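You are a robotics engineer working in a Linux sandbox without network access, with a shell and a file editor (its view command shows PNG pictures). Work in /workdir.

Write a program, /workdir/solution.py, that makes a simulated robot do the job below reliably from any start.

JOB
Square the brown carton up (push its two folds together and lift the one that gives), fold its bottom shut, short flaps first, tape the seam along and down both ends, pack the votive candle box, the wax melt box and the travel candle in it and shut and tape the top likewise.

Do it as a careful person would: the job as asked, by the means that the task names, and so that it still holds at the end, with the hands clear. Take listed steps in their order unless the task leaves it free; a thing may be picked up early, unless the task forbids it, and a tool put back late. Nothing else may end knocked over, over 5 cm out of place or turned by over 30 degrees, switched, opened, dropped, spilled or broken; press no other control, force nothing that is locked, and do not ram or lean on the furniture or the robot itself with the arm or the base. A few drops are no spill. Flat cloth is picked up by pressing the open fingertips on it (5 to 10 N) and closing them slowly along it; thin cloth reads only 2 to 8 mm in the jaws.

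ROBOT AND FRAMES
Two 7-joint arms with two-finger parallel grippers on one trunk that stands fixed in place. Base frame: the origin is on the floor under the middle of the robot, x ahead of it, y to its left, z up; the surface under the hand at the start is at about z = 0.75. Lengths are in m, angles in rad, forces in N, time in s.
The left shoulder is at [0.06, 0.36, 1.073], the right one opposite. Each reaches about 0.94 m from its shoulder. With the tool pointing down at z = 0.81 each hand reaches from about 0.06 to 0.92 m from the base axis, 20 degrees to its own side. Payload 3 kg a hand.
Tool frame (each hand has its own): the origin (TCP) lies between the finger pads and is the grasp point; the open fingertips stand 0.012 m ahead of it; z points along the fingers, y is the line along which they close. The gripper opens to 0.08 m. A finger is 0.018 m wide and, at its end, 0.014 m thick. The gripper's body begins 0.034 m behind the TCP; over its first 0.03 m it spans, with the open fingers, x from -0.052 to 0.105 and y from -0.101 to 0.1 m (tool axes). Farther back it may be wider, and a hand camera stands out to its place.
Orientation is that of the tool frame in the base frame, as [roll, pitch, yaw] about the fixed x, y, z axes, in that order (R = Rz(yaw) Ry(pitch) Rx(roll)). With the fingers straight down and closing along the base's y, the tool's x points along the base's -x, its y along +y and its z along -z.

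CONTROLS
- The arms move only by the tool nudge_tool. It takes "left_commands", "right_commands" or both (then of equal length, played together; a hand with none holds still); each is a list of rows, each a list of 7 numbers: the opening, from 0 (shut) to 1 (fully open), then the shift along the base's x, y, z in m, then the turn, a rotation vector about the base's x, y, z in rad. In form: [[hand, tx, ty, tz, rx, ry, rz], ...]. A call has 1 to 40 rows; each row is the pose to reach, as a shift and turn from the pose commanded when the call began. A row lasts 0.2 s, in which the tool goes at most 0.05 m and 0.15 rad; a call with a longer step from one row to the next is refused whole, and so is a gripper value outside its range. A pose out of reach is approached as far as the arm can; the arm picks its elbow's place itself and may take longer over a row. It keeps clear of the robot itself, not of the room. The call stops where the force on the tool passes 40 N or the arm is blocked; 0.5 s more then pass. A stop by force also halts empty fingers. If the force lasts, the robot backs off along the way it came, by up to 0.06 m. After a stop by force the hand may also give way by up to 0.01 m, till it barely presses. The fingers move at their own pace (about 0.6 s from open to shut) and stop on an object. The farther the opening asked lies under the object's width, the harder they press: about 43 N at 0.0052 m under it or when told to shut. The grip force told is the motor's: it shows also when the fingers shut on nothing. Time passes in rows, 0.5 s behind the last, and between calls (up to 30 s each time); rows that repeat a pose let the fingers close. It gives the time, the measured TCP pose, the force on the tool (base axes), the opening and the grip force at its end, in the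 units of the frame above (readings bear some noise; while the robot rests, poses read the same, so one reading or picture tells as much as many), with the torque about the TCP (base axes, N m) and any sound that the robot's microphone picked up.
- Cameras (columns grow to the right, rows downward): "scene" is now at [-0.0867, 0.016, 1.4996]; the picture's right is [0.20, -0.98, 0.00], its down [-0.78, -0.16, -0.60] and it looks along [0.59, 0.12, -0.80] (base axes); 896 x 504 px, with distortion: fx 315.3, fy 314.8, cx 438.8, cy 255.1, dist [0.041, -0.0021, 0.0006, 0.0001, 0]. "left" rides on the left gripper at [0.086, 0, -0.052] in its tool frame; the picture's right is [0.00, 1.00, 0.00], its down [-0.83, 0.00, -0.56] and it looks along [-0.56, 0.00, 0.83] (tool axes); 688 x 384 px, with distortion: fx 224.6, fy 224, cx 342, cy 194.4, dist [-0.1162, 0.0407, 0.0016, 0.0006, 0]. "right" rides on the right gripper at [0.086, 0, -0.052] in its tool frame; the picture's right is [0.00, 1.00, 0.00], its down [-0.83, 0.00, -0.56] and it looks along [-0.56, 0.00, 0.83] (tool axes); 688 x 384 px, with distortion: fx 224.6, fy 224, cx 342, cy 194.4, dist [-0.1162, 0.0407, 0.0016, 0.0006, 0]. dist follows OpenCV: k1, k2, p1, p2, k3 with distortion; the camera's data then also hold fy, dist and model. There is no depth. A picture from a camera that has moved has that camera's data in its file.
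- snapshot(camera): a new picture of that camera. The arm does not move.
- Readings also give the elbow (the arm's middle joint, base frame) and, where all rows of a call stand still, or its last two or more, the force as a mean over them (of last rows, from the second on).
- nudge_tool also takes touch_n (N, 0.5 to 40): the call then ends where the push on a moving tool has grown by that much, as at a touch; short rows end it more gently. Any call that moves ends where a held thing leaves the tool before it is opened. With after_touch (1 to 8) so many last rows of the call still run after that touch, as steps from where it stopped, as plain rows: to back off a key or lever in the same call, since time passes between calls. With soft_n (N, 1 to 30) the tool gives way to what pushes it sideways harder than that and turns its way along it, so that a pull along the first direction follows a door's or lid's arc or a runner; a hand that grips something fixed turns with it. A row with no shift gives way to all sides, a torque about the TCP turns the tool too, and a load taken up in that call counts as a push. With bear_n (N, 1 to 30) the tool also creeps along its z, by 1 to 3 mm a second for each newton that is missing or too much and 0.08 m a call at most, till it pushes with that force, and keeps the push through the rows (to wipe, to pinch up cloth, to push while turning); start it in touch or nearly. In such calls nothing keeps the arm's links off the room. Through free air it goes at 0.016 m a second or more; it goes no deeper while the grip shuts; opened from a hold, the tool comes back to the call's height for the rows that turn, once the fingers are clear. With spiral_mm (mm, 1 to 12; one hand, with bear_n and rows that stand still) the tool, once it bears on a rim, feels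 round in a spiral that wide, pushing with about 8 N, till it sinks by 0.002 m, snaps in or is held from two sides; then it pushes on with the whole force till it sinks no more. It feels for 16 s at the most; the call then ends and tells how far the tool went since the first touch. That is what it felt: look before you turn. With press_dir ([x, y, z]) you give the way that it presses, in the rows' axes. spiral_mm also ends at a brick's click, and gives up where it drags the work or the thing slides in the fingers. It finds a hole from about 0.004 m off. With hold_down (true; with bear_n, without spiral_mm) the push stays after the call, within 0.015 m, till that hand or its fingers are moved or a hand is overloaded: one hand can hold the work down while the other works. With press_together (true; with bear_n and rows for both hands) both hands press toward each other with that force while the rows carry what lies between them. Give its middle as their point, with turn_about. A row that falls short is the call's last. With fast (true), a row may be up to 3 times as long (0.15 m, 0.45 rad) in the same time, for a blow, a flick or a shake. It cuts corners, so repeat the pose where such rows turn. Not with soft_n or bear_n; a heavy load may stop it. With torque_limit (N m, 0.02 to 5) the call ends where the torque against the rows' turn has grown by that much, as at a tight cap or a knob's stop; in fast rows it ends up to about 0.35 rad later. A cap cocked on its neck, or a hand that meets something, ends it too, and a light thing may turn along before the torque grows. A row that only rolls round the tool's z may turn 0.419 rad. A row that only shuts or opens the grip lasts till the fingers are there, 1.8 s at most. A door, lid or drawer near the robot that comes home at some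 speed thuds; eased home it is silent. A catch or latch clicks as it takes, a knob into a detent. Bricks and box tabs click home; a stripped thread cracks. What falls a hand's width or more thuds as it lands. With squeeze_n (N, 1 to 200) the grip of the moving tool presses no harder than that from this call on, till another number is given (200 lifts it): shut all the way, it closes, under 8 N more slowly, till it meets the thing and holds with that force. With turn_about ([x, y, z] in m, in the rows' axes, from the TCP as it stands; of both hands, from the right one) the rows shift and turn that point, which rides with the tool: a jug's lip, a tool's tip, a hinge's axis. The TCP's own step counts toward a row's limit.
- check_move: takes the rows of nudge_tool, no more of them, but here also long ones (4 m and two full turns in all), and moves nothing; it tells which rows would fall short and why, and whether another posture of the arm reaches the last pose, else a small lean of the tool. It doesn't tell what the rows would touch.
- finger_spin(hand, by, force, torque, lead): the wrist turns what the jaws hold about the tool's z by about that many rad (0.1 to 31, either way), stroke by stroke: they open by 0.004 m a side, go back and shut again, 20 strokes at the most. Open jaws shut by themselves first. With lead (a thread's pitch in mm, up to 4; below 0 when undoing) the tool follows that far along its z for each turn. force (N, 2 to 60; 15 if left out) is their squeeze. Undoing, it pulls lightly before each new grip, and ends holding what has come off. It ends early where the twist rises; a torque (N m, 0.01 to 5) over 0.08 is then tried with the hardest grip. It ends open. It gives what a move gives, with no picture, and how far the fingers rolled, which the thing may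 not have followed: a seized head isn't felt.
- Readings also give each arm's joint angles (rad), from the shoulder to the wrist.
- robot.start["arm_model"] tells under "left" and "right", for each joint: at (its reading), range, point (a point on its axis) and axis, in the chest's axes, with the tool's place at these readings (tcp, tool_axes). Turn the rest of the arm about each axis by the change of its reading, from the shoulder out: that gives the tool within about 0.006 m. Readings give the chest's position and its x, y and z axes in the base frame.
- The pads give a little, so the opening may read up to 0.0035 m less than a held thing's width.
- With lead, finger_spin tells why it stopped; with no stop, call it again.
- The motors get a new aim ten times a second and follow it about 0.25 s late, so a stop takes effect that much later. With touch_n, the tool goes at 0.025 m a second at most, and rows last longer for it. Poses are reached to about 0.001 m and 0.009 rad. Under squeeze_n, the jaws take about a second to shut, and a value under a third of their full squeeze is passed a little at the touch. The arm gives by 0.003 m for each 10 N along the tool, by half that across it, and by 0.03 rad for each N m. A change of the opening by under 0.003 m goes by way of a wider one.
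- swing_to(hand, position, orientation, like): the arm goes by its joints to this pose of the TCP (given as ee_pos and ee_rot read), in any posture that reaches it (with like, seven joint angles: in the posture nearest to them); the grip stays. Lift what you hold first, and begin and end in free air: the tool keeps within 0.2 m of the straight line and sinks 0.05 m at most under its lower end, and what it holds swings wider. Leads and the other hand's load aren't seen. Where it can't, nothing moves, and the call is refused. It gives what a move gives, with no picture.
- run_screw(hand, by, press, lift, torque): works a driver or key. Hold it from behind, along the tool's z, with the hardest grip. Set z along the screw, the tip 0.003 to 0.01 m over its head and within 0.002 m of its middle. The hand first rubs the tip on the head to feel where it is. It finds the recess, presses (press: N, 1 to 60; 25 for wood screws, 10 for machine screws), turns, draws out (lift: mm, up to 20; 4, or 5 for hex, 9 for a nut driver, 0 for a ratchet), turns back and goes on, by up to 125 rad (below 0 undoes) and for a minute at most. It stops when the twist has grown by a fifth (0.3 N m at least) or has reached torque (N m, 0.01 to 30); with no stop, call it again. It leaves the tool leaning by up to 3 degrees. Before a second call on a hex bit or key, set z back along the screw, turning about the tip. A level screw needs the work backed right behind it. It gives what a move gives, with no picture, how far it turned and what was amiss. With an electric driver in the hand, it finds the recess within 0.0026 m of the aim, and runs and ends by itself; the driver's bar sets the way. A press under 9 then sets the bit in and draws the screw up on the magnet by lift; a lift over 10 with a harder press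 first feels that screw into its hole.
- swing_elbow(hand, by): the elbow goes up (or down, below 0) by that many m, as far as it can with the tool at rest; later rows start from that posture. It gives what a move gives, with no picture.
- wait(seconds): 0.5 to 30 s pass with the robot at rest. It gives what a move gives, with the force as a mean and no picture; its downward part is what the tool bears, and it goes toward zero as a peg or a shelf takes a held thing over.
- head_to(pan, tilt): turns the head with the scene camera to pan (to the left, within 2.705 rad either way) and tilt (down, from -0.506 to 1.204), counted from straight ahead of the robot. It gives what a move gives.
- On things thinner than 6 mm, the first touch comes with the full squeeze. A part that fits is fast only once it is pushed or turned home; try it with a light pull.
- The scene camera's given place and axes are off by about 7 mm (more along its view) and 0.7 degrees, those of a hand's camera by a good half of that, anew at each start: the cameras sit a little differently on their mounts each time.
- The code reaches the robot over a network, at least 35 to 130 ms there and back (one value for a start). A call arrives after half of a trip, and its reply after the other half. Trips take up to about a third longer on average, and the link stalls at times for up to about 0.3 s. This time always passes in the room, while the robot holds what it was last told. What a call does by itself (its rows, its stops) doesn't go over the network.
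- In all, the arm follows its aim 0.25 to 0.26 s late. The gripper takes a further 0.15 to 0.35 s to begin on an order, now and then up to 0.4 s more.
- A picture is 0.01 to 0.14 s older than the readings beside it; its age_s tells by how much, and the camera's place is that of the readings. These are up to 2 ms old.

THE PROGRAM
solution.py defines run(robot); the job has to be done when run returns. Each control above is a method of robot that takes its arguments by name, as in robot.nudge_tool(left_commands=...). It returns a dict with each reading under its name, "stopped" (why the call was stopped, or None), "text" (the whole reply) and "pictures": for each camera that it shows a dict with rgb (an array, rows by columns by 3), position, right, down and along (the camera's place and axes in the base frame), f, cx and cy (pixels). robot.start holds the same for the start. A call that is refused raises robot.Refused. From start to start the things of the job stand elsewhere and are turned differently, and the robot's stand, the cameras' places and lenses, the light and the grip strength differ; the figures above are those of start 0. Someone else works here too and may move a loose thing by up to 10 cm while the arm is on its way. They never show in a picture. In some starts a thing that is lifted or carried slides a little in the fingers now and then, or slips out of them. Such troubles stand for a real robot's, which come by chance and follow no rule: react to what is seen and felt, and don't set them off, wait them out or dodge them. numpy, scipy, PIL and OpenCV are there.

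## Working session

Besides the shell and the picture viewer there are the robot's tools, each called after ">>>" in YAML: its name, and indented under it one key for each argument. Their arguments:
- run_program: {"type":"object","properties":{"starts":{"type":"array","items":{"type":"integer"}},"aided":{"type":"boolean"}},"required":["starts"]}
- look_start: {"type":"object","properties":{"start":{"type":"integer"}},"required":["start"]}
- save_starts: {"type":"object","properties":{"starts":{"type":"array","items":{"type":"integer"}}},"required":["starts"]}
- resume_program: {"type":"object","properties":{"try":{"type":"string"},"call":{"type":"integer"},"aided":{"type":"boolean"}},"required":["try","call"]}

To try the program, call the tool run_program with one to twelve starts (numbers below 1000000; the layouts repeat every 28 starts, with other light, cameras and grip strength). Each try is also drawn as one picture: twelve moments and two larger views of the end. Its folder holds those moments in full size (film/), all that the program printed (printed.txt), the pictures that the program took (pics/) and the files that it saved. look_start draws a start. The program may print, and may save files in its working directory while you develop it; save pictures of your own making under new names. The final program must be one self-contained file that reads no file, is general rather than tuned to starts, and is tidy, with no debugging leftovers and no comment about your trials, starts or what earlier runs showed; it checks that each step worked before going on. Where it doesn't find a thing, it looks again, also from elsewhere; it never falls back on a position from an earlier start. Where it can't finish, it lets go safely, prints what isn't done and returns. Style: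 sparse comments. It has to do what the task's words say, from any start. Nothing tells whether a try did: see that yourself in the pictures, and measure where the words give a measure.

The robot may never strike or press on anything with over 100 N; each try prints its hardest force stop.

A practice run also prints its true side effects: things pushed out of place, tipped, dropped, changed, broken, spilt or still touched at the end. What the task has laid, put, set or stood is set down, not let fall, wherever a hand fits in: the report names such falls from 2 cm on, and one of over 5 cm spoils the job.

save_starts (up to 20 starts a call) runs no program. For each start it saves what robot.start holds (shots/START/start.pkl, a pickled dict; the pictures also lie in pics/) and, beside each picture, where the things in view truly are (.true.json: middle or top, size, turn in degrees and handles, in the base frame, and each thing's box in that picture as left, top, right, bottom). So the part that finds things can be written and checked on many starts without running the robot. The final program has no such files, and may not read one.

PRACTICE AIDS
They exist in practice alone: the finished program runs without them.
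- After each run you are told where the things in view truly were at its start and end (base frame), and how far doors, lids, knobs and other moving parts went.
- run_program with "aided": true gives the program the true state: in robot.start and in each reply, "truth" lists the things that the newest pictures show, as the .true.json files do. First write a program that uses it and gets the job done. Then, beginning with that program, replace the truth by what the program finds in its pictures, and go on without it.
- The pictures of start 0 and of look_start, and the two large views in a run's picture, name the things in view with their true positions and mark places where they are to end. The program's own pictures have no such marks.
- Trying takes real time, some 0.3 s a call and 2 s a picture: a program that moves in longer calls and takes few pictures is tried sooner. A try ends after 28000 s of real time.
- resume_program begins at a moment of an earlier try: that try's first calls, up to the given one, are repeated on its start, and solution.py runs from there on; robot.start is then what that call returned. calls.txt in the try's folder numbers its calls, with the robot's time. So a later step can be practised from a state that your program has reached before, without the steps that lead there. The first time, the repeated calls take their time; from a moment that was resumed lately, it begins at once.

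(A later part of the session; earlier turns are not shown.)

>>> run_program:
  starts: [7,25]
  aided: true

```text
start 7: the program ran to its end; ended at 117 s after 49 calls; force stops 0; side effects: none; picture: runs/046_start7/film.png
truly, at the start (base frame, m): brown carton middle [0.476, 0.155, 0.752], turned -85.0 degrees; votive candle box middle [0.67, 0.336, 0.77], turned 17.0 degrees; brown carton inside top [0.434, 0.151, 0.823], turned -85.0 degrees; wax melt box middle [0.447, 0.321, 0.764], turned 153.0 degrees; travel candle middle [0.531, 0.444, 0.77], turned 160.0 degrees; brown carton back wall middle [0.488, 0.015, 0.761], turned to 178.0 degrees (shut 90.0, open 0.0); brown carton back bottom flap middle [0.405, 0.008, 0.761], turned to 0.0 degrees (shut 90.0, open 0.0); brown carton back top flap middle [0.572, 0.022, 0.761], turned to 0.0 degrees (shut 90.0, open 0.0); brown carton left wall middle [0.474, 0.185, 0.758], turned to 2.0 degrees (shut 90.0, open 0.0); brown carton front bottom flap middle [0.393, 0.148, 0.752], turned to 0.0 degrees (shut 90.0, open 0.0); brown carton front top flap middle [0.56, 0.162, 0.752], turned to 0.0 degrees (shut 90.0, open 0.0); brown carton left bottom flap middle [0.394, 0.178, 0.758], turned to 0.0 degrees (shut 90.0, open 0.0); brown carton left top flap middle [0.553, 0.191, 0.758], turned to 0.0 degrees (shut 90.0, open 0.0); red tape gun middle [0.655, -0.218, 0.779], turned 0.0 degrees; carton leaflet middle [0.834, 0.085, 0.883], turned -90.0 degrees
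truly, at the end (base frame, m): brown carton middle [0.438, 0.082, 0.869], turned -87.0 degrees; votive candle box middle [0.67, 0.336, 0.77], turned 17.0 degrees; brown carton inside top [0.51, 0.086, 0.911], turned -87.0 degrees; wax melt box middle [0.447, 0.321, 0.764], turned 153.0 degrees; travel candle middle [0.531, 0.444, 0.77], turned 160.0 degrees; brown carton front bottom flap middle [0.438, 0.082, 0.953], turned to 0.1 degrees (shut 90.0, open 0.0); brown carton back bottom flap middle [0.582, 0.088, 0.953], turned to 0.0 degrees (shut 90.0, open 0.0); brown carton left bottom flap middle [0.505, 0.187, 0.949], turned to 0.0 degrees (shut 90.0, open 0.0); brown carton right bottom flap middle [0.515, -0.017, 0.949], turned to -0.0 degrees (shut 90.0, open 0.0); brown carton back wall middle [0.582, 0.088, 0.869], turned to 90.6 degrees (shut 90.0, open 0.0); brown carton right wall middle [0.516, -0.017, 0.869], turned to 89.4 degrees (shut 90.0, open 0.0); brown carton left wall middle [0.505, 0.187, 0.869], turned to 89.4 degrees (shut 90.0, open 0.0); brown carton front top flap middle [0.439, 0.082, 0.785], turned to 0.4 degrees (shut 90.0, open 0.0); brown carton right top flap middle [0.515, -0.017, 0.789], turned to -0.0 degrees (shut 90.0, open 0.0); brown carton back top flap middle [0.582, 0.088, 0.785], turned to -0.1 degrees (shut 90.0, open 0.0); brown carton left top flap middle [0.505, 0.187, 0.789], turned to 0.0 degrees (shut 90.0, open 0.0)
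truly, parts that move: brown carton back wall turns from 90 (shut) to 0 (open) degrees: 178 at the start, 45 to 178 on the way, 90.6 at the end; brown carton back bottom flap turns from 90 (shut) to 0 (open) degrees: 0 at the start, 0 to 0 on the way, 0 at the end; brown carton back top flap turns from 90 (shut) to 0 (open) degrees: 0 at the start, -0.1 to 0.3 on the way, -0.1 at the end; brown carton left wall turns from 90 (shut) to 0 (open) degrees: 2 at the start, 2 to 135 on the way, 89.4 at the end; brown carton front bottom flap turns from 90 (shut) to 0 (open) degrees: 0 at the start, 0 to 0.1 on the way, 0.1 at the end; brown carton front top flap turns from 90 (shut) to 0 (open) degrees: 0 at the start, 0 to 0.4 on the way, 0.4 at the end; brown carton left bottom flap turns from 90 (shut) to 0 (open) degrees: 0 at the start, 0 to 0 on the way, 0 at the end; brown carton left top flap turns from 90 (shut) to 0 (open) degrees: 0 at the start, 0 to 0 on the way, 0 at the end
12 SEE tape (0.6187, -0.2363, -0.3) err -8,-1,-0.3 [wax  n46 a0.70 f0.59 m0.88; trav n37 a0.71 f0.71 m0.96; all n1899 a0.93 f0.88]
12 SEE voti (0.6692, 0.3355, 15.9) err -1,-1,-1.1 []
12 SEE wax  (0.4459, 0.3198, 152.8) err -1,-1,-0.2 []
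12 SEE trav (0.5297, 0.4432, 2.0) err -1,-1,0.0 []
12 SEE flat (0.4815, 0.0839, 4.7) err -1,-1,0.1 v [] sq2
table (0.3506, 0.5987, 0.5) leaflets [(0.7362, 0.0821, -0.5), (0.7478, -0.6808, 0.5)] clutter [(0.42, -0.91, 0.69, -0.56), (0.46, -0.54, 0.65, -0.43)]
mounts [ 2  6 -8  1  8  6] [-1  0 -3  2 -3 -1] [ 0 -3  2 -6  1 -1]
site (0.5100, 0.0850, 3.0) turning (0.5100, 0.0850, 3.0)
flat (0.4815, 0.0839, 4.7) to (0.4815, 0.0839, 4.7)
37 SEE flat (0.4819, 0.0840, 4.7) err -1,-1,0.1 v [flat n547 a0.92 f0.83] sq2
49 pushed -0.1699 0.1995 L -3,18,4 R 1,-19,3 sq2
51 opened 25 L -1,11,-1 R 2,-11,3 sq25
54 opened 60 L 1,4,0 R 0,-4,1 sq58
56 opened 85 L -2,11,10 R 2,-10,8 sq79
65 creased L 0,0,0 R -1,-4,12 sq135
75 SEE tube (0.4843, 0.0803, 4.7) err -0,-1,-0.1 v 4 -4 5 -1 -1 [tube n273 a0.82 f0.55] sq86
91 clasped -0.0034 [(-32, 52), (-32, 52)] L -1,6,0 R 2,-8,1 sq89
96 carried L 0,9,0 R 0,-8,0 sq89
98 set down L 0,8,0 R 1,-8,2 sq90
115 SEE inverted (0.5083, 0.0843, 92.7) err -2,-1,-0.4 v 0 -1 0 0 0 [inve n263 a0.83 f0.57] sq89
Not done: there is no clear way for the left arm
work:1785 carry_by_flap:1593 enter:1434 enter:393 reach:429

start 25: the program ran to its end; ended at 305 s after 143 calls; force stops 0; side effects: pa carton back bottom is still touched; pa gun is still touched; picture: runs/046_start25/film.png
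truly, at the start (base frame, m): votive candle box middle [0.578, 0.528, 0.77], turned 170.0 degrees; brown carton inside top [0.501, 0.193, 0.823], turned -93.0 degrees; wax melt box middle [0.537, 0.388, 0.764], turned -36.0 degrees; travel candle middle [0.432, 0.36, 0.77], turned -82.0 degrees; brown carton back bottom flap middle [0.452, 0.055, 0.761], turned to 0.0 degrees (shut 90.0, open 0.0); brown carton back wall middle [0.536, 0.051, 0.761], turned to 178.0 degrees (shut 90.0, open 0.0); brown carton back top flap middle [0.619, 0.046, 0.761], turned to 0.0 degrees (shut 90.0, open 0.0); brown carton front bottom flap middle [0.46, 0.195, 0.752], turned to 0.0 degrees (shut 90.0, open 0.0); brown carton left bottom flap middle [0.465, 0.225, 0.758], turned to 0.0 degrees (shut 90.0, open 0.0); brown carton left wall middle [0.545, 0.22, 0.758], turned to 2.0 degrees (shut 90.0, open 0.0); brown carton front top flap middle [0.627, 0.186, 0.752], turned to 0.0 degrees (shut 90.0, open 0.0); brown carton left top flap middle [0.625, 0.216, 0.758], turned to 0.0 degrees (shut 90.0, open 0.0); carton leaflet middle [0.79, 0.2, 0.883], turned -83.0 degrees; red tape gun middle [0.678, -0.185, 0.779], turned -4.0 degrees
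truly, at the end (base frame, m): votive candle box middle [0.578, 0.528, 0.77], turned 170.0 degrees; brown carton back bottom flap middle [0.529, 0.126, 0.917], turned to 90.3 degrees (shut 90.0, open 0.0); red tape gun middle [0.392, 0.078, 1.017], turned 2.0 degrees; brown carton back wall middle [0.529, 0.161, 0.869], turned to 92.8 degrees (shut 90.0, open 0.0); brown carton front bottom flap middle [0.521, 0.053, 0.917], turned to 90.3 degrees (shut 90.0, open 0.0); brown carton back top flap middle [0.529, 0.16, 0.785], turned to 2.3 degrees (shut 90.0, open 0.0); brown carton right top flap middle [0.627, 0.088, 0.789], turned to -0.0 degrees (shut 90.0, open 0.0); brown carton left top flap middle [0.423, 0.091, 0.789], turned to -0.0 degrees (shut 90.0, open 0.0); carton leaflet middle [0.79, 0.2, 0.883], turned -83.0 degrees
truly, parts that move: brown carton back bottom flap turns from 90 (shut) to 0 (open) degrees: 0 at the start, -1.4 to 90.3 on the way, 90.3 at the end; brown carton back wall turns from 90 (shut) to 0 (open) degrees: 178 at the start, 45 to 178 on the way, 92.8 at the end; brown carton back top flap turns from 90 (shut) to 0 (open) degrees: 0 at the start, -0.4 to 2.4 on the way, 2.3 at the end; brown carton front bottom flap turns from 90 (shut) to 0 (open) degrees: 0 at the start, -1.7 to 90.3 on the way, 90.3 at the end; brown carton left bottom flap turns from 90 (shut) to 0 (open) degrees: 0 at the start, 0 to 105.8 on the way, 89.9 at the end; brown carton left wall turns from 90 (shut) to 0 (open) degrees: 2 at the start, 2 to 135 on the way, 87.2 at the end; brown carton front top flap turns from 90 (shut) to 0 (open) degrees: 0 at the start, -0.3 to 1.3 on the way, -0.2 at the end; brown carton left top flap turns from 90 (shut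) to 0 (open) degrees: 0 at the start, 0 to 0 on the way, -0 at the end
 0.6536, 0.5) leaflets [(0.6994, 0.1931, 7.5), (0.7474, -0.6269, -0.5)] clutter [(0.41, -0.86, 0.69, -0.5), (0.46, -0.49, 0.65, -0.38)]
mounts [ 1  4 -8 -2  8 -3] [-1  3  2 -3  1 -1] [ 2  1  6 -9  3  2]
site (0.5100, 0.0850, 3.0) turning (0.5100, 0.0850, 3.0)
flat (0.5383, 0.1204, -3.1) to (0.5383, 0.1204, -3.1)
38 SEE flat (0.5384, 0.1207, -3.2) err -1,0,-0.0 v [flat n606 a0.94 f0.94] sq2
50 pushed -0.1705 0.1999 L 0,20,1 R 0,-19,3 sq2
52 opened 25 L 0,10,-2 R -1,-9,2 sq24
56 opened 60 L -1,2,-1 R 0,-4,1 sq57
58 opened 85 L 0,12,10 R -2,-10,6 sq79
67 creased L 0,-1,0 R -1,-4,9 sq135
77 SEE tube (0.5391, 0.1151, -3.2) err -1,-0,-0.4 v 4 -7 0 -1 -2 [tube n247 a0.83 f0.52] sq86
94 clasped -0.0031 [(-32, 52), (-32, 52)] L -1,7,0 R 1,-6,1 sq89
99 carried L -1,8,0 R 1,-10,0 sq89
100 set down L -2,10,5 R 2,-6,5 sq89
118 SEE inverted (0.5078, 0.0847, 93.2) err -2,-1,0.1 v 0 -1 -1 -1 1 [inve n263 a0.82 f0.58] sq89
134 pinched right 0.0029 L 0,0,0 R -2,0,0 sq89
141 moved L 0,1,0 R 0,0,0 sq84
149 SEE inverted (0.5139, 0.0839, 3.0) err -1,-1,-0.1 v 6 2 1 -1 3 [inve n211 a0.90 f0.43; inve n211 a0.90 f0.43] sq84
158 on short L 0,0,6 R -1,0,0 sq84
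162 short L 0,-1,2 R 0,0,0 Br104 sq87
167 on short L 0,0,6 R 0,1,0 Br53 sq87
172 short L 2,-1,4 R 0,0,0 Bl106 Br63 sq87
177 SEE inverted (0.5146, 0.0838, 2.8) err 1,-0,0.0 v 3 -3 1 50 50 [inve n213 a0.84 f0.39; inve n217 a0.85 f0.40] Bl54 Br53 sq87
189 held L 1,0,6 R 0,0,0 Bl92 Br91 sq87
194 right 45 L 1,0,5 R 2,0,7 Bf45 Bl93 Br92 sq87
  AUDIT 194 apart -0.003
  AUDIT 198 apart -0.005
200 right 90 L 0,0,-1 R -1,0,20 B= sq87
  AUDIT 200 apart -0.003
206 right shut L 1,0,0 R 2,0,6 B= sq87
222 left shut L -2,-4,7 R 2,1,4 B= sq87
225 seam held L -4,1,18 R 0,0,0 B= sq87
229 SEE tape (0.6441, -0.1999, -3.3) err -6,1,0.7 [tape n151 a0.93 f0.92]
  AUDIT 229 apart -0.003
  AUDIT 230 right limit 0.69 agility 0.42 ['tape gun -0.002']
  AUDIT 233 right limit 0.67 agility 0.42 ['tape gun -0.002']
  AUDIT 234 right limit 0.67 agility 0.42 ['tape gun -0.024']
240 gun 0.0217 39.8 L -4,0,15 R 0,-1,-3 B= sq87
258 far wall -0.0123 rest [ 5.1 -0.9 -5.1] L -5,0,19 R 9,0,-4 B= sq87
264 top -0.0040 rips 2 L -1,-1,16 R 1,0,4 B= sq87
268 middle rips 5 L -3,0,19 R 2,1,4 B= sq87
276 pinned L -1,-2,11 R 0,1,5 B= sq87
291 rounded L -1,-1,11 R 1,1,-4 B= sq87
292 near wall 0.0010 L -1,-1,11 R 0,0,-4 B= sq87
294 down rips 11 L -2,-1,12 R 0,0,-4 B= sq87
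304 cut 72 False L -1,-2,11 R -5,0,2 B= sq87
Not done: the tape was not cut
work:1786 seal:1741 tape:1728
```

```bash
cd /workdir && ls && wc -l src/*.py && cat mk.sh && cat src/a_geom.py
```

```text
__pycache__
cache.py
col.py
crop.py
dims.py
exp
kin.py
last.sh
lay.py
lib0.py
lib1.py
mk.sh
off.py
ovl.py
pics
run.tmp
runs
sheet.py
shots
solution.py
src
start0
t1.py
t2.py
t3.py
t4.py
t5.py
tv.py
unfold.py
v
vis.py
  144 src/a_geom.py
  114 src/b_arm.py
  194 src/c_rig.py
  188 src/d_view.py
  156 src/e_things.py
  283 src/f_moves.py
  179 src/g_site.py
  161 src/h_eyes.py
  386 src/j_job.py
   93 src/z_dev.py
 1898 total
#!/bin/bash
# mk.sh exp.py : builds solution.py from the sources and an experiment
cd /workdir; cat src/[a-y]_*.py src/z_dev.py "$@" > solution.py; python3 -m py_compile solution.py
from collections import namedtuple

import cv2
import numpy as np
from scipy import ndimage, optimize
from scipy.spatial.transform import Rotation

DEG = np.pi / 180
EX, EY, EZ = np.eye(3)
SIDES = ('left', 'right')
OUT = {'left': 1, 'right': -1}
OTHER = {'left': 'right', 'right': 'left'}
DOWN = np.diag([-1.0, 1.0, -1.0])
TABLE = 0.75
TIP = 0.012
GIVE = 0.00033

HALF_LONG, HALF_WIDE, TALL, FLAP, CARD, FOLD = 0.1015, 0.072, 0.096, 0.0705, 0.004, 0.17
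RIM = {'inverted': 0.167, 'upright': 0.098}
GUN_MIDDLE, ROLLER = 0.029, 0.0125

# One way to do a move: the hand, its poses, its opening, what tells this way from the others, and balls for its load.
Way = namedtuple('Way', 'side poses opening style load', defaults=(None, ()))


class Failed(Exception):
    pass


def vec(*values):
    return np.array(values, float)


def unit(v):
    return np.asarray(v, float) / np.linalg.norm(v)


def cross(a, b):
    return a[..., [1, 2, 0]] * b[..., [2, 0, 1]] - a[..., [2, 0, 1]] * b[..., [1, 2, 0]]


def turn(axis, angle=1.0):
    return cv2.Rodrigues(np.asarray(axis, float) * angle)[0]


def rotvec(R):
    sine = (R[..., [2, 0, 1], [1, 2, 0]] - R[..., [1, 2, 0], [2, 0, 1]]) / 2
    size, cosine = np.linalg.norm(sine, axis=-1), (np.trace(R, axis1=-2, axis2=-1) - 1) / 2
    if R.ndim == 2 and cosine < -0.99:
        return Rotation.from_matrix(R).as_rotvec()
    return sine * (np.arctan2(size, cosine) / (size + 1e-12))[..., None]


def wrap(angle, period=2 * np.pi):
    return (angle + period / 2) % period - period / 2


def aim(z, x):
    z = unit(z)
    x = unit(x - z * (z @ x))
    return np.column_stack([x, cross(z, x), z])


def leaning(toward, lean, camera=1):
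    """Fingers down, the wrist leant toward a level direction; camera=1 puts the camera on that side."""
    toward = np.asarray(toward, float)
    return aim(-EZ * np.cos(lean) - toward * np.sin(lean), camera * (toward * np.cos(lean) - EZ * np.sin(lean)))


def placed(point, R, local=(0, 0, TIP)):
    """The tool pose that brings a point of the tool frame to a point of the room."""
    return np.asarray(point, float) - R @ np.asarray(local, float), R


def raised(pose, by):
    return (pose[0] + EZ * by,) + tuple(pose[1:])


def between(a, b, share):
    return a[0] + (b[0] - a[0]) * share, turn(rotvec(b[1] @ a[1].T), share) @ a[1]


def steps(a, b, step, angle):
    far = max(np.linalg.norm(b[0] - a[0]) / step, np.linalg.norm(rotvec(b[1] @ a[1].T)) / angle)
    return max(1, int(np.ceil(far - 1e-6)))


def dense(poses, step=0.04, angle=0.15):
    path = [poses[0][:2]]
    for a, b in zip(poses, poses[1:]):
        n = steps(a, b, step, angle)
        path += [between(a, b, (i + 1) / n) for i in range(n)]
    return path


def both(half):
    return -half, half


def arc(a, b, step=6):
    return np.linspace(a, b, int(abs(b - a) / step) + 2)


class Frame:
    """A place on the table with a heading."""

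    def __init__(self, x, y, yaw):
        self.o, self.yaw, self.R = vec(x, y, TABLE), yaw, turn(EZ, yaw)
        self.x, self.y = self.R[:, 0], self.R[:, 1]

    def at(self, x=0.0, y=0.0, z=0.0):
        return self.o + self.R @ vec(x, y, z)

    def local(self, points):
        return (np.asarray(points) - self.o) @ self.R

    def moved(self, x=0.0, y=0.0, yaw=0.0):
        return Frame(*self.at(x, y)[:2], self.yaw + yaw)

    def toward(self, other, share):
        return Frame(*(self.o + (other.o - self.o) * share)[:2], self.yaw + wrap(other.yaw - self.yaw) * share)

    def facing(self, yaw, period=np.pi):
        return Frame(*self.o[:2], yaw + wrap(self.yaw - yaw, period))

    def __repr__(self):
        return f'({self.o[0]:.4f}, {self.o[1]:.4f}, {self.yaw / DEG:.1f})'


class Block:
    """An obstacle: a box in a frame, whose depth may taper toward its top."""

    def __init__(self, frame, x, y, z, taper=0.0):
        self.frame, self.taper = frame, taper
        low, high = np.array([x, y, z], float).T
        self.middle, self.half = (low + high) / 2, (high - low) / 2

    def distance(self, points):
        p = self.frame.local(points.reshape(-1, 3))
        x, y, z = (np.abs(p[:, k] - self.middle[k]) - self.half[k] for k in range(3))
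        if self.taper:
            x = (x + self.taper * p[:, 2]) / np.hypot(1, self.taper)
        outside = np.sqrt(np.maximum(x, 0) ** 2 + np.maximum(y, 0) ** 2 + np.maximum(z, 0) ** 2)
        return (outside + np.minimum(np.maximum(np.maximum(x, y), z), 0)).reshape(points.shape[:-1])
```

```bash
cd /workdir && cat src/j_job.py
```

```text
class Job:
    def __init__(self, robot):
        self.rig = Rig(robot)
        self.eyes = Eyes(self.rig)
        self.planner = self.site = self.turning = self.needed = None

    def enter(self, ways, ignore=('carton',)):
        """Starts a move of one hand, with the other out of its way."""
        rig, f = self.rig, self.eyes.carton
        way = rig.choose(ways, ignore)[1]
        other, tracks = OTHER[way.side], rig.best(way.side, way.poses, ignore, way.opening)[1]
        if tracks is not None and rig.apart(way.side, tracks[0], rig.joints(other)[None]) < 0.035:
            rig.enter(aside_ways(f.facing(0, 0.01), other), ())
        rig.reach(way.side, way.poses, way.opening, ignore)
        return way

    def see(self, stance, guess, **flaps):
        values = self.eyes.see_carton(stance, guess, **flaps)
        if values is None:
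            raise Failed('the carton does not stand as it should')
        return values

    def plan(self):
        self.planner = planner = Planner(self.rig, self.eyes.table)
        self.site, closing = planner.work_site()
        self.turning, turning = planner.turning_site(self.site, planner.hindering(closing))
        self.needed = np.vstack([closing, turning, swept(gun_ways(self.eyes.at['tape gun']))])
        print('site', self.site, 'turning', self.turning)  # DEV

    def pick(self, name, ways_from):
        """Grips one of the goods after a last look at it; gives the way that goes on from there."""
        rig, eyes, wide = self.rig, self.eyes, GOODS[name][1][1]
        for _ in range(5):
            way = self.enter(ways_from(eyes.at[name]), (name, 'carton'))
            side, before = way.side, eyes.at[name]
            if eyes.locate(name, eyes.look(side, 'scene')) > 0.012:
                continue
            way = ways_from(eyes.at[name].facing(before.yaw))[[w[:1] + w[2:] for w in ways_from(before)].index(way[:1] + way[2:])]
            above, take = way.poses[:2]
            rig.go({side: [raised(take, 0.04)]}, step=0.03)
            if not rig.move({side: [take]}, step=0.01, touch_n=4):
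                rig.set_grip(side, 0)
                rig.go({side: [raised(take, 0.025)]}, step=0.01)
                state(rig, f'picked {name} {rig.width(side):.4f}')  # DEV
                if abs(rig.width(side) - wide) < 0.005:
                    eyes.forget(name)
                    return way
                rig.go({side: [take]}, step=0.01)
                rig.set_grip(side, way.opening)
            rig.go({side: [above]})
            eyes.locate(name, eyes.look(side, 'scene'))
        raise Failed(f'the {name} could not be gripped')

    def park(self, name, needed):
        rig, eyes = self.rig, self.eyes
        height = 0.08 if rig.room['carton'][0].half[2] < 0.02 else 0.21
        start = eyes.at[name]
        end = self.planner.parking(name, start, self.site, needed, height)
        print('park', name, start, end)  # DEV
        way = self.pick(name, lambda f: moving_ways(name, f, end.facing(f.yaw + end.yaw - start.yaw, np.pi if 'box' in name else 0.01), height))
        side, put = way.side, way.poses[4]
        rig.go({side: way.poses[2:4] + [raised(put, 0.01)]}, step=0.03)
        rig.move({side: [raised(put, -0.001)]}, step=0.004)
        rig.set_grip(side, way.opening)
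        rig.go({side: way.poses[5:]})
        eyes.note(name, end)
        eyes.locate(name, eyes.look(side, 'scene'))

    def clear(self, needed):
        for _ in range(6):
            names = self.planner.hindering(needed)
            if not names:
                return
            self.park(names[0], needed)
        raise Failed('the goods could not be put out of the way')

    def lay_flat(self):
        """Clears the way and slides the flat carton to where it can be squared."""
        eyes, planner, goal = self.eyes, self.planner, None
        for _ in range(7):
            if goal is None:
                goal, balls = planner.squaring_site(eyes.carton, self.turning, planner.hindering(self.needed))
                print('flat', eyes.carton, 'to', goal)  # DEV
                self.clear(np.vstack([self.needed, balls]))
                eyes.see_flat()
            flat = eyes.carton
            off = np.linalg.norm(flat.o - goal.o) + 0.17 * abs(wrap(flat.yaw - goal.yaw))
            if off < 0.03 and min(self.rig.choose(Squaring(flat).ways(side))[0] for side in SIDES) > 0.05:
                return
            route = planner.drag_route(flat, goal) if off > 0.004 else None
            if route is None or planner.hindering(carried(LYING, route[len(route) // 3:])):
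                goal = None
            else:
                self.drag(strokes_of(route)[0])
        raise Failed('the flat carton could not be laid ready')

    def drag(self, stroke):
        rig = self.rig
        ways = self.planner.drag_hands(stroke, ('carton',))[1]
        for way in ways:
            self.enter([way])
        rig.go({way.side: [raised(way.poses[1], 0.02), raised(way.poses[1], 0.004)] for way in ways}, step=0.02)
        gone = rig.bear(dict.fromkeys(SIDES, -EZ), 4, 0.016)
        state(rig, f'pressed {gone}')  # DEV
        rig.go({way.side: [raised(pose, 0.004 - gone[way.side]) for pose in way.poses[2:-1]] for way in ways}, step=0.012)
        state(rig, 'dragged')  # DEV
        rig.go({way.side: [raised(way.poses[-2], 0.01), way.poses[-1]] for way in ways}, step=0.03)
        self.eyes.note_carton('flat', stroke[-1])
        self.eyes.see_flat()

    def square(self):
        rig, f = self.rig, self.eyes.carton
        moves = Squaring(f)
        for side in SIDES:
            rig.enter(moves.ways(side))
        rig.go({side: [raised(moves.beside(side, 0.008), 0.025)] for side in SIDES}, step=0.03)
        rig.go({side: [moves.beside(side, 0.008), moves.beside(side, 0.0)] for side in SIDES}, step=0.005)
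        rig.bear({side: -OUT[side] * f.y for side in SIDES}, 21, 0.025)
        left, right = (rig.pose(side) for side in SIDES)
        moves.gives = f.local(right[0] + right[1] @ vec(0, -0.04, TIP))[1]
        moves.long = f.local(left[0])[1] - 0.009 - moves.gives - 0.14
        moves.pushed = {side: OUT[side] * (rig.pose(side)[0] - rig.aimed[side][0]) @ f.y for side in SIDES}
        state(rig, f'pushed {moves.gives:.4f} {moves.long:.4f}')  # DEV
        if abs(moves.long - 0.2) > 0.008:
            raise Failed('the hands did not meet the two folds')
        for first, last in ((2, 25), (25, 60), (60, 85)):
            rig.go({side: [moves.opening(side, a) for a in arc(first, last, 3)[1:]] for side in SIDES}, step=0.008)
            state(rig, f'opened {last}')  # DEV
        rig.go({'left': [rig.shifted('left', f.y * 0.02 + EZ * 0.01), rig.shifted('left', f.y * 0.07 + EZ * 0.14)]}, step=0.03)

        def round_from(pose, first, angle, by=0.0):
            return pose[0] + 0.14 * f.R @ vec(0, np.cos(first * DEG) - np.cos(angle * DEG), np.sin(angle * DEG) - np.sin(first * DEG)) + by, pose[1]

        rig.go({'right': [round_from(rig.aimed['right'], 81.5, a) for a in arc(84, 134, 3)]}, step=0.01)
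        rig.wait(2)
        state(rig, 'creased')  # DEV
        easing = [round_from(rig.pose('right'), 135, a, np.interp(a, [100, 135], [0.007, 0]) * EZ - np.interp(a, [100, 120], [0.005, 0]) * f.y)
                  for a in arc(132, 80, 3)]
        rig.go({'right': easing + [(easing[-1][0] - f.y * 0.03 + EZ * 0.03, easing[-1][1])]}, step=0.01)
        if abs(self.see('tube', f.moved(0, 0.005))[0]) > 10:
            raise Failed('the carton did not stay square')

    def tip(self, stance, end, result):
        rig, f = self.rig, self.eyes.carton
        moves = Tipping(stance, f, end)
        style = {side: rig.enter(moves.ways(side)).style for side in SIDES}

        def poses(*at):
            return {side: [moves.pose(side, style[side], *where) for where in at] for side in SIDES}

        rig.go(poses((0, 0.014, 0.02), (0, 0.012), (0, 0.003)), step=0.02)
        gap, shift = 0.003, 0.0
        for _ in range(8):
            pushes = [OUT[side] * rig.force(side) @ f.y for side in SIDES]
            if np.mean(pushes) > 6.5:
                break
            gap -= min(0.003, (9 - np.mean(pushes)) * GIVE)
            rig.go(poses((0, gap)), step=0.003)
        else:
            raise Failed('the hands did not meet the carton')
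        state(rig, f'clasped {gap:.4f} {list(style.values())}')  # DEV
        rig.go({side: moves.carry(side, style[side], gap) for side in SIDES}, step=0.015, angle=0.08)
        state(rig, 'carried')  # DEV
        rig.go(poses((1, gap)), step=0.003)
        state(rig, 'set down')  # DEV
        rig.go(poses((1, gap + 0.003), (1, 0.012)), step=0.005)
        rig.go(poses((1, 0.03, 0.09)))
        self.see(result, end.moved(yaw=np.pi / 2 * (stance == 'tube')))

    def carry_by_flap(self, ways, stance):
        rig = self.rig
        way = self.enter(ways)
        side = way.side
        rig.go({side: way.poses[1:2]}, step=0.02)
        rig.set_grip(side, 0)
        state(rig, f'pinched {side} {rig.width(side):.4f}')  # DEV
        if rig.width(side) > 0.001:
            rig.go({side: way.poses[2:-2]}, step=0.012, angle=0.08)
            rig.go({side: way.poses[-2:-1]}, step=0.004)
            state(rig, 'moved')  # DEV
        rig.set_grip(side, 0.5)
        rig.go({side: [raised(rig.aimed[side], 0.055)]})
        self.see(stance, self.site)

    def crease_shorts(self, folding, crease):
        rig = self.rig
        side = self.enter(folding.short_ways()).side
        for end in (1, -1):
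            def at(angle, force=None):
                return folding.short(side, end, angle, force)
            rig.go({side: [raised(at(0, 0), 0.02), at(0, -9)]}, step=0.03)
            rig.go({side: [at(0)]}, step=0.002)
            state(rig, 'on short')  # DEV
            rig.go({side: [at(a) for a in arc(0, crease)]}, step=0.01)
            state(rig, 'short')  # DEV
            rig.go({side: [at(a, 0) for a in arc(crease, 60, 12)] + [raised(at(60, 0), 0.055)]})

    def shut_longs(self, folding):
        """Ends with the left fingertips across the seam."""
        rig, f = self.rig, folding.f
        lean = rig.enter(folding.hold_ways()).style
        rig.enter(folding.right_ways())
        rig.go({'left': [folding.hold(lean, 0.052)]}, step=0.02)
        rig.go({'left': [folding.hold(lean)]}, step=0.004)
        state(rig, 'held')  # DEV
        rig.go({'right': [folding.right(0, -9)]}, step=0.01)
        rig.go({'right': [folding.right(a) for a in arc(0, 45)]}, step=0.005)
        state(rig, 'right 45')  # DEV
        rig.go({'left': [folding.hold(lean, 0.02)]}, step=0.01)
        rig.go({'left': [(folding.hold(lean, 0.095)[0] + f.y * 0.005, leaning(f.y, max(10, lean) * DEG))]}, step=0.02)
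        rig.go({'right': [folding.right(a) for a in arc(45, 90)]}, step=0.01)
        state(rig, 'right 90')  # DEV
        rig.go({'right': [folding.right(a, 0) for a in arc(90, 45, 12)] + [folding.right_face(45, 0.008)]}, step=0.01)
        rig.go({'right': [folding.right_face(a, -0.002) for a in arc(50, 90)] + [folding.right_face(90, -0.004)]}, step=0.01)
        state(rig, 'right shut')  # DEV
        style = rig.enter(folding.left_ways()).style
        rig.go({'left': [folding.left(style, 0, -9)]}, step=0.01)
        rig.go({'left': [folding.left(style, a) for a in arc(0, 90)] + [(*folding.left(style, 90), 0.22)] * 3}, step=0.005)
        state(rig, 'left shut')  # DEV
        rig.go({'left': [folding.left(style, 90, 20)], 'right': [folding.right_face(90, 0.004)]}, step=0.002)
        rig.go({'right': [folding.right_face(90, 0.02), raised(rig.shifted('right', -f.y * 0.1), 0.12)]})
        state(rig, 'seam held')  # DEV

    def take_gun(self):
        rig, eyes = self.rig, self.eyes
        for _ in range(5):
            rig.enter(gun_ways(eyes.at['tape gun']), ('tape gun',))
            if eyes.locate('tape gun', eyes.look('right', 'scene')) > 0.012:
                continue
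            take = gun_grip(eyes.at['tape gun'])
            rig.go({'right': [raised(take, 0.035)]}, step=0.03)
            if not rig.move({'right': [take]}, step=0.01, touch_n=5):
                rig.set_grip('right', 0)
                if abs(rig.width('right') - 0.022) < 0.005:
                    eyes.look('right')  # DEV
                    rig.go({'right': [raised(take, 0.02)]}, step=0.004)
                    rig.go({'right': [raised(take, 0.26)]}, step=0.02)
                    state(rig, f'gun {rig.width("right"):.4f} {rig.now["right_grip_force"]}')  # DEV
                    eyes.look('right')  # DEV
                    rig.load['right'] = [GUN_BALLS]
                    return eyes.forget('tape gun')
                rig.set_grip('right', 0.7)
            rig.go({'right': [raised(take, 0.13)]})
        raise Failed('the tape gun could not be gripped')

    def return_gun(self, home):
        rig, put = self.rig, gun_grip(home)
        rig.reach('right', [raised(put, 0.2), raised(put, 0.01)], ignore=())
        self.eyes.look('right')  # DEV
        rig.go({'right': [raised(put, 0.04)]}, step=0.02)
        rig.go({'right': [put]}, step=0.004)
        rig.set_grip('right', 0.7)
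        rig.load['right'] = []
        rig.go({'right': [raised(put, 0.13)]})
        self.eyes.note('tape gun', home)
        self.eyes.locate('tape gun', self.eyes.look('right', 'scene'))

    def tape(self, folding):
        rig, f = self.rig, folding.f
        moves = Taping(f, folding.rim)
        way = rig.choose(moves.ways())[1]
        rig.reach('right', way.poses)
        (far, near), end, top = way.style, moves.END, moves.top + ROLLER

        def roller(pitch):
            return f.local(rig.aimed['right'][0] - moves.pose(0, 0, pitch)[0] + f.o)

        def rounding(side, x, z, pitches):
            return [moves.pose(x - side * ROLLER * (1 - np.cos(a)), z - ROLLER * (1 - np.sin(a)), pitch)
                    for a, pitch in zip(np.linspace(0, np.pi / 2, 5), np.linspace(*pitches, 5))]

        rig.go({'right': [moves.pose(end + 0.006, moves.low, far)]}, step=0.02)
        rig.wait()
        rest, rig.heard = rig.force('right'), ''
        rig.bear({'right': -f.x}, 4.5, 0.025, 0.0006, rest)
        x = roller(far)[0]
        state(rig, f'far wall {x - end:.4f} rest {rest}')  # DEV
        rig.go({'right': rounding(1, x, top - 0.004, (far, moves.TOP))}, step=0.004)
        rig.bear({'right': -EZ}, 7, 0.015, rest=rest)
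        z = roller(moves.TOP)[2]
        state(rig, f'top {z - top:.4f} rips {rig.heard.count("rip")}')  # DEV
        rig.go({'right': [moves.pose(0.02, z, moves.TOP)]}, step=0.005)
        state(rig, f'middle rips {rig.heard.count("rip")}')  # DEV
        if 'rip' not in rig.heard:
            raise Failed('the tape did not take')
        rig.go({'left': [rig.shifted('left', EZ * 0.03)]}, step=0.006)
        rig.go({'left': [rig.shifted('left', f.R @ vec(-0.02, 0.1, 0.02))]})
        rig.enter(folding.pin_ways())
        rig.go({'left': [folding.pin(0.004)]}, step=0.012)
        rig.bear({'left': -EZ}, 10, 0.016)
        state(rig, 'pinned')  # DEV
        x = -end + 0.001
        rig.go({'right': [moves.pose(-0.05, z, 65)]}, step=0.005)
        rig.go({'right': rounding(-1, x, z, (near, near + 4))[::-1]}, step=0.004)
        state(rig, 'rounded')  # DEV
        rig.go({'right': [moves.pose(x, top - 0.022, near)]}, step=0.004)
        x += rig.bear({'right': f.x}, 4.5, 0.025, 0.0005, rest)['right']
        state(rig, f'near wall {x + end:.4f}')  # DEV
        rig.go({'right': [moves.pose(x, moves.low, near)]}, step=0.004)
        state(rig, f'down rips {rig.heard.count("rip")}')  # DEV
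        for pitch in range(48, 76, 4):
            rig.go({'right': [moves.cutting(x, pitch)]}, step=0.005)
            if 'snap' in rig.heard:
                break
        state(rig, f'cut {pitch} {"snap" in rig.heard}')  # DEV
        if 'snap' not in rig.heard:
            raise Failed('the tape was not cut')
        rig.go({'right': [rig.shifted('right', -f.x * 0.015)]}, step=0.005)
        rig.go({'right': [moves.pose(-end - 0.02, top + 0.04, pitch)], 'left': [folding.pin(0.05)]}, step=0.02)

    def seal(self, stance, crease):
        folding = Folding(self.eyes.carton, RIM[stance])
        self.crease_shorts(folding, crease)
        self.see(stance, self.eyes.carton, short=50)
        folding = Folding(self.eyes.carton, RIM[stance])
        self.shut_longs(folding)
        self.eyes.note_carton(stance, folding.f)
        self.rig.room['carton'] = [Block(folding.f, both(0.104), both(0.074), (0, folding.rim + CARD / 2))]
        home = self.take_gun()
        self.tape(folding)
        self.return_gun(home)
        self.see(stance, folding.f, long=90, short=90)

    def swing_longs(self, outward):
        rig, folding = self.rig, Folding(self.eyes.carton, RIM['upright'])
        for side in SIDES:
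            rig.enter((folding.spread_ways if outward else folding.raise_ways)(side))
        if outward:
            rig.go({side: [folding.wing(side, 0, -1, 0.01)] for side in SIDES}, step=0.015)
            rig.go({side: [folding.wing(side, a, -1) for a in arc(0, -95)] for side in SIDES}, step=0.01)
            rig.go({side: [folding.wing(side, a, -1) for a in arc(-95, -40, 12)] + [raised(folding.wing(side, -30, -1), 0.08)] for side in SIDES}, step=0.015)
        else:
            rig.go({side: [folding.wing(side, -55, 1, 0.02)] for side in SIDES}, step=0.02)
            rig.go({side: [folding.wing(side, a, 1) for a in arc(-55, 4)] for side in SIDES}, step=0.008)
            rig.go({side: [folding.wing(side, 0, 1, 0.02), raised(folding.wing(side, 0, 1, 0.025), 0.06)] for side in SIDES}, step=0.015)
        self.see('upright', folding.f, long=-50 * outward)

    def pack(self, name):
        rig, eyes = self.rig, self.eyes
        eyes.locate(name, eyes.look())
        if rig.choose(packing_ways(name, eyes.at[name], eyes.carton), (name, 'carton'))[0] < 0.1:
            self.park(name, carried(STANDING, [eyes.carton]))
        way = self.pick(name, lambda f: packing_ways(name, f, eyes.carton))
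        side, put = way.side, way.poses[4]
        rig.go({side: way.poses[2:4]}, step=0.03)
        rig.go({side: [raised(put, 0.04)]}, step=0.025)
        rig.go({side: [raised(put, 0.012)]}, step=0.007)
        for _ in range(4):
            above = rig.aimed[side][0][2] - put[0][2]
            if above > 0.0005 and rig.force(side)[2] < 20:
                rig.go({side: [rig.shifted(side, -EZ * min(above, 0.004))]})
        state(rig, f'lowered {rig.pose(side)[0][2] - put[0][2]:.4f} {rig.width(side):.4f}')  # DEV
        rig.set_grip(side, (GOODS[name][1][1] + 0.012) / 0.08)
        rig.go({side: way.poses[5:]}, step=0.025)
        eyes.look(side)  # DEV

    def work(self):
        eyes = self.eyes
        eyes.survey()
        self.plan()
        self.lay_flat()
        self.square()
        self.tip('tube', self.turning, 'inverted')
        self.carry_by_flap(swivel_ways(eyes.carton.moved(yaw=-np.pi / 2), self.site), 'inverted')
        self.seal('inverted', 106)
        self.tip('inverted', self.turning, 'side')
        self.tip('side', self.turning, 'upright')
        if self.turning is not self.site:
            self.carry_by_flap(pinch_ways(eyes.carton, self.site, RIM['upright']), 'upright')
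        self.swing_longs(True)
        for name in GOODS:
            self.pack(name)
        self.see('upright', eyes.carton, long=-55)
        self.swing_longs(False)
        self.seal('upright', 103)


def run(robot):
    job = Job(robot)
    try:
        job.work()
    except Failed as trouble:
        print('Not done:', trouble)
        note_end(job)  # DEV
```

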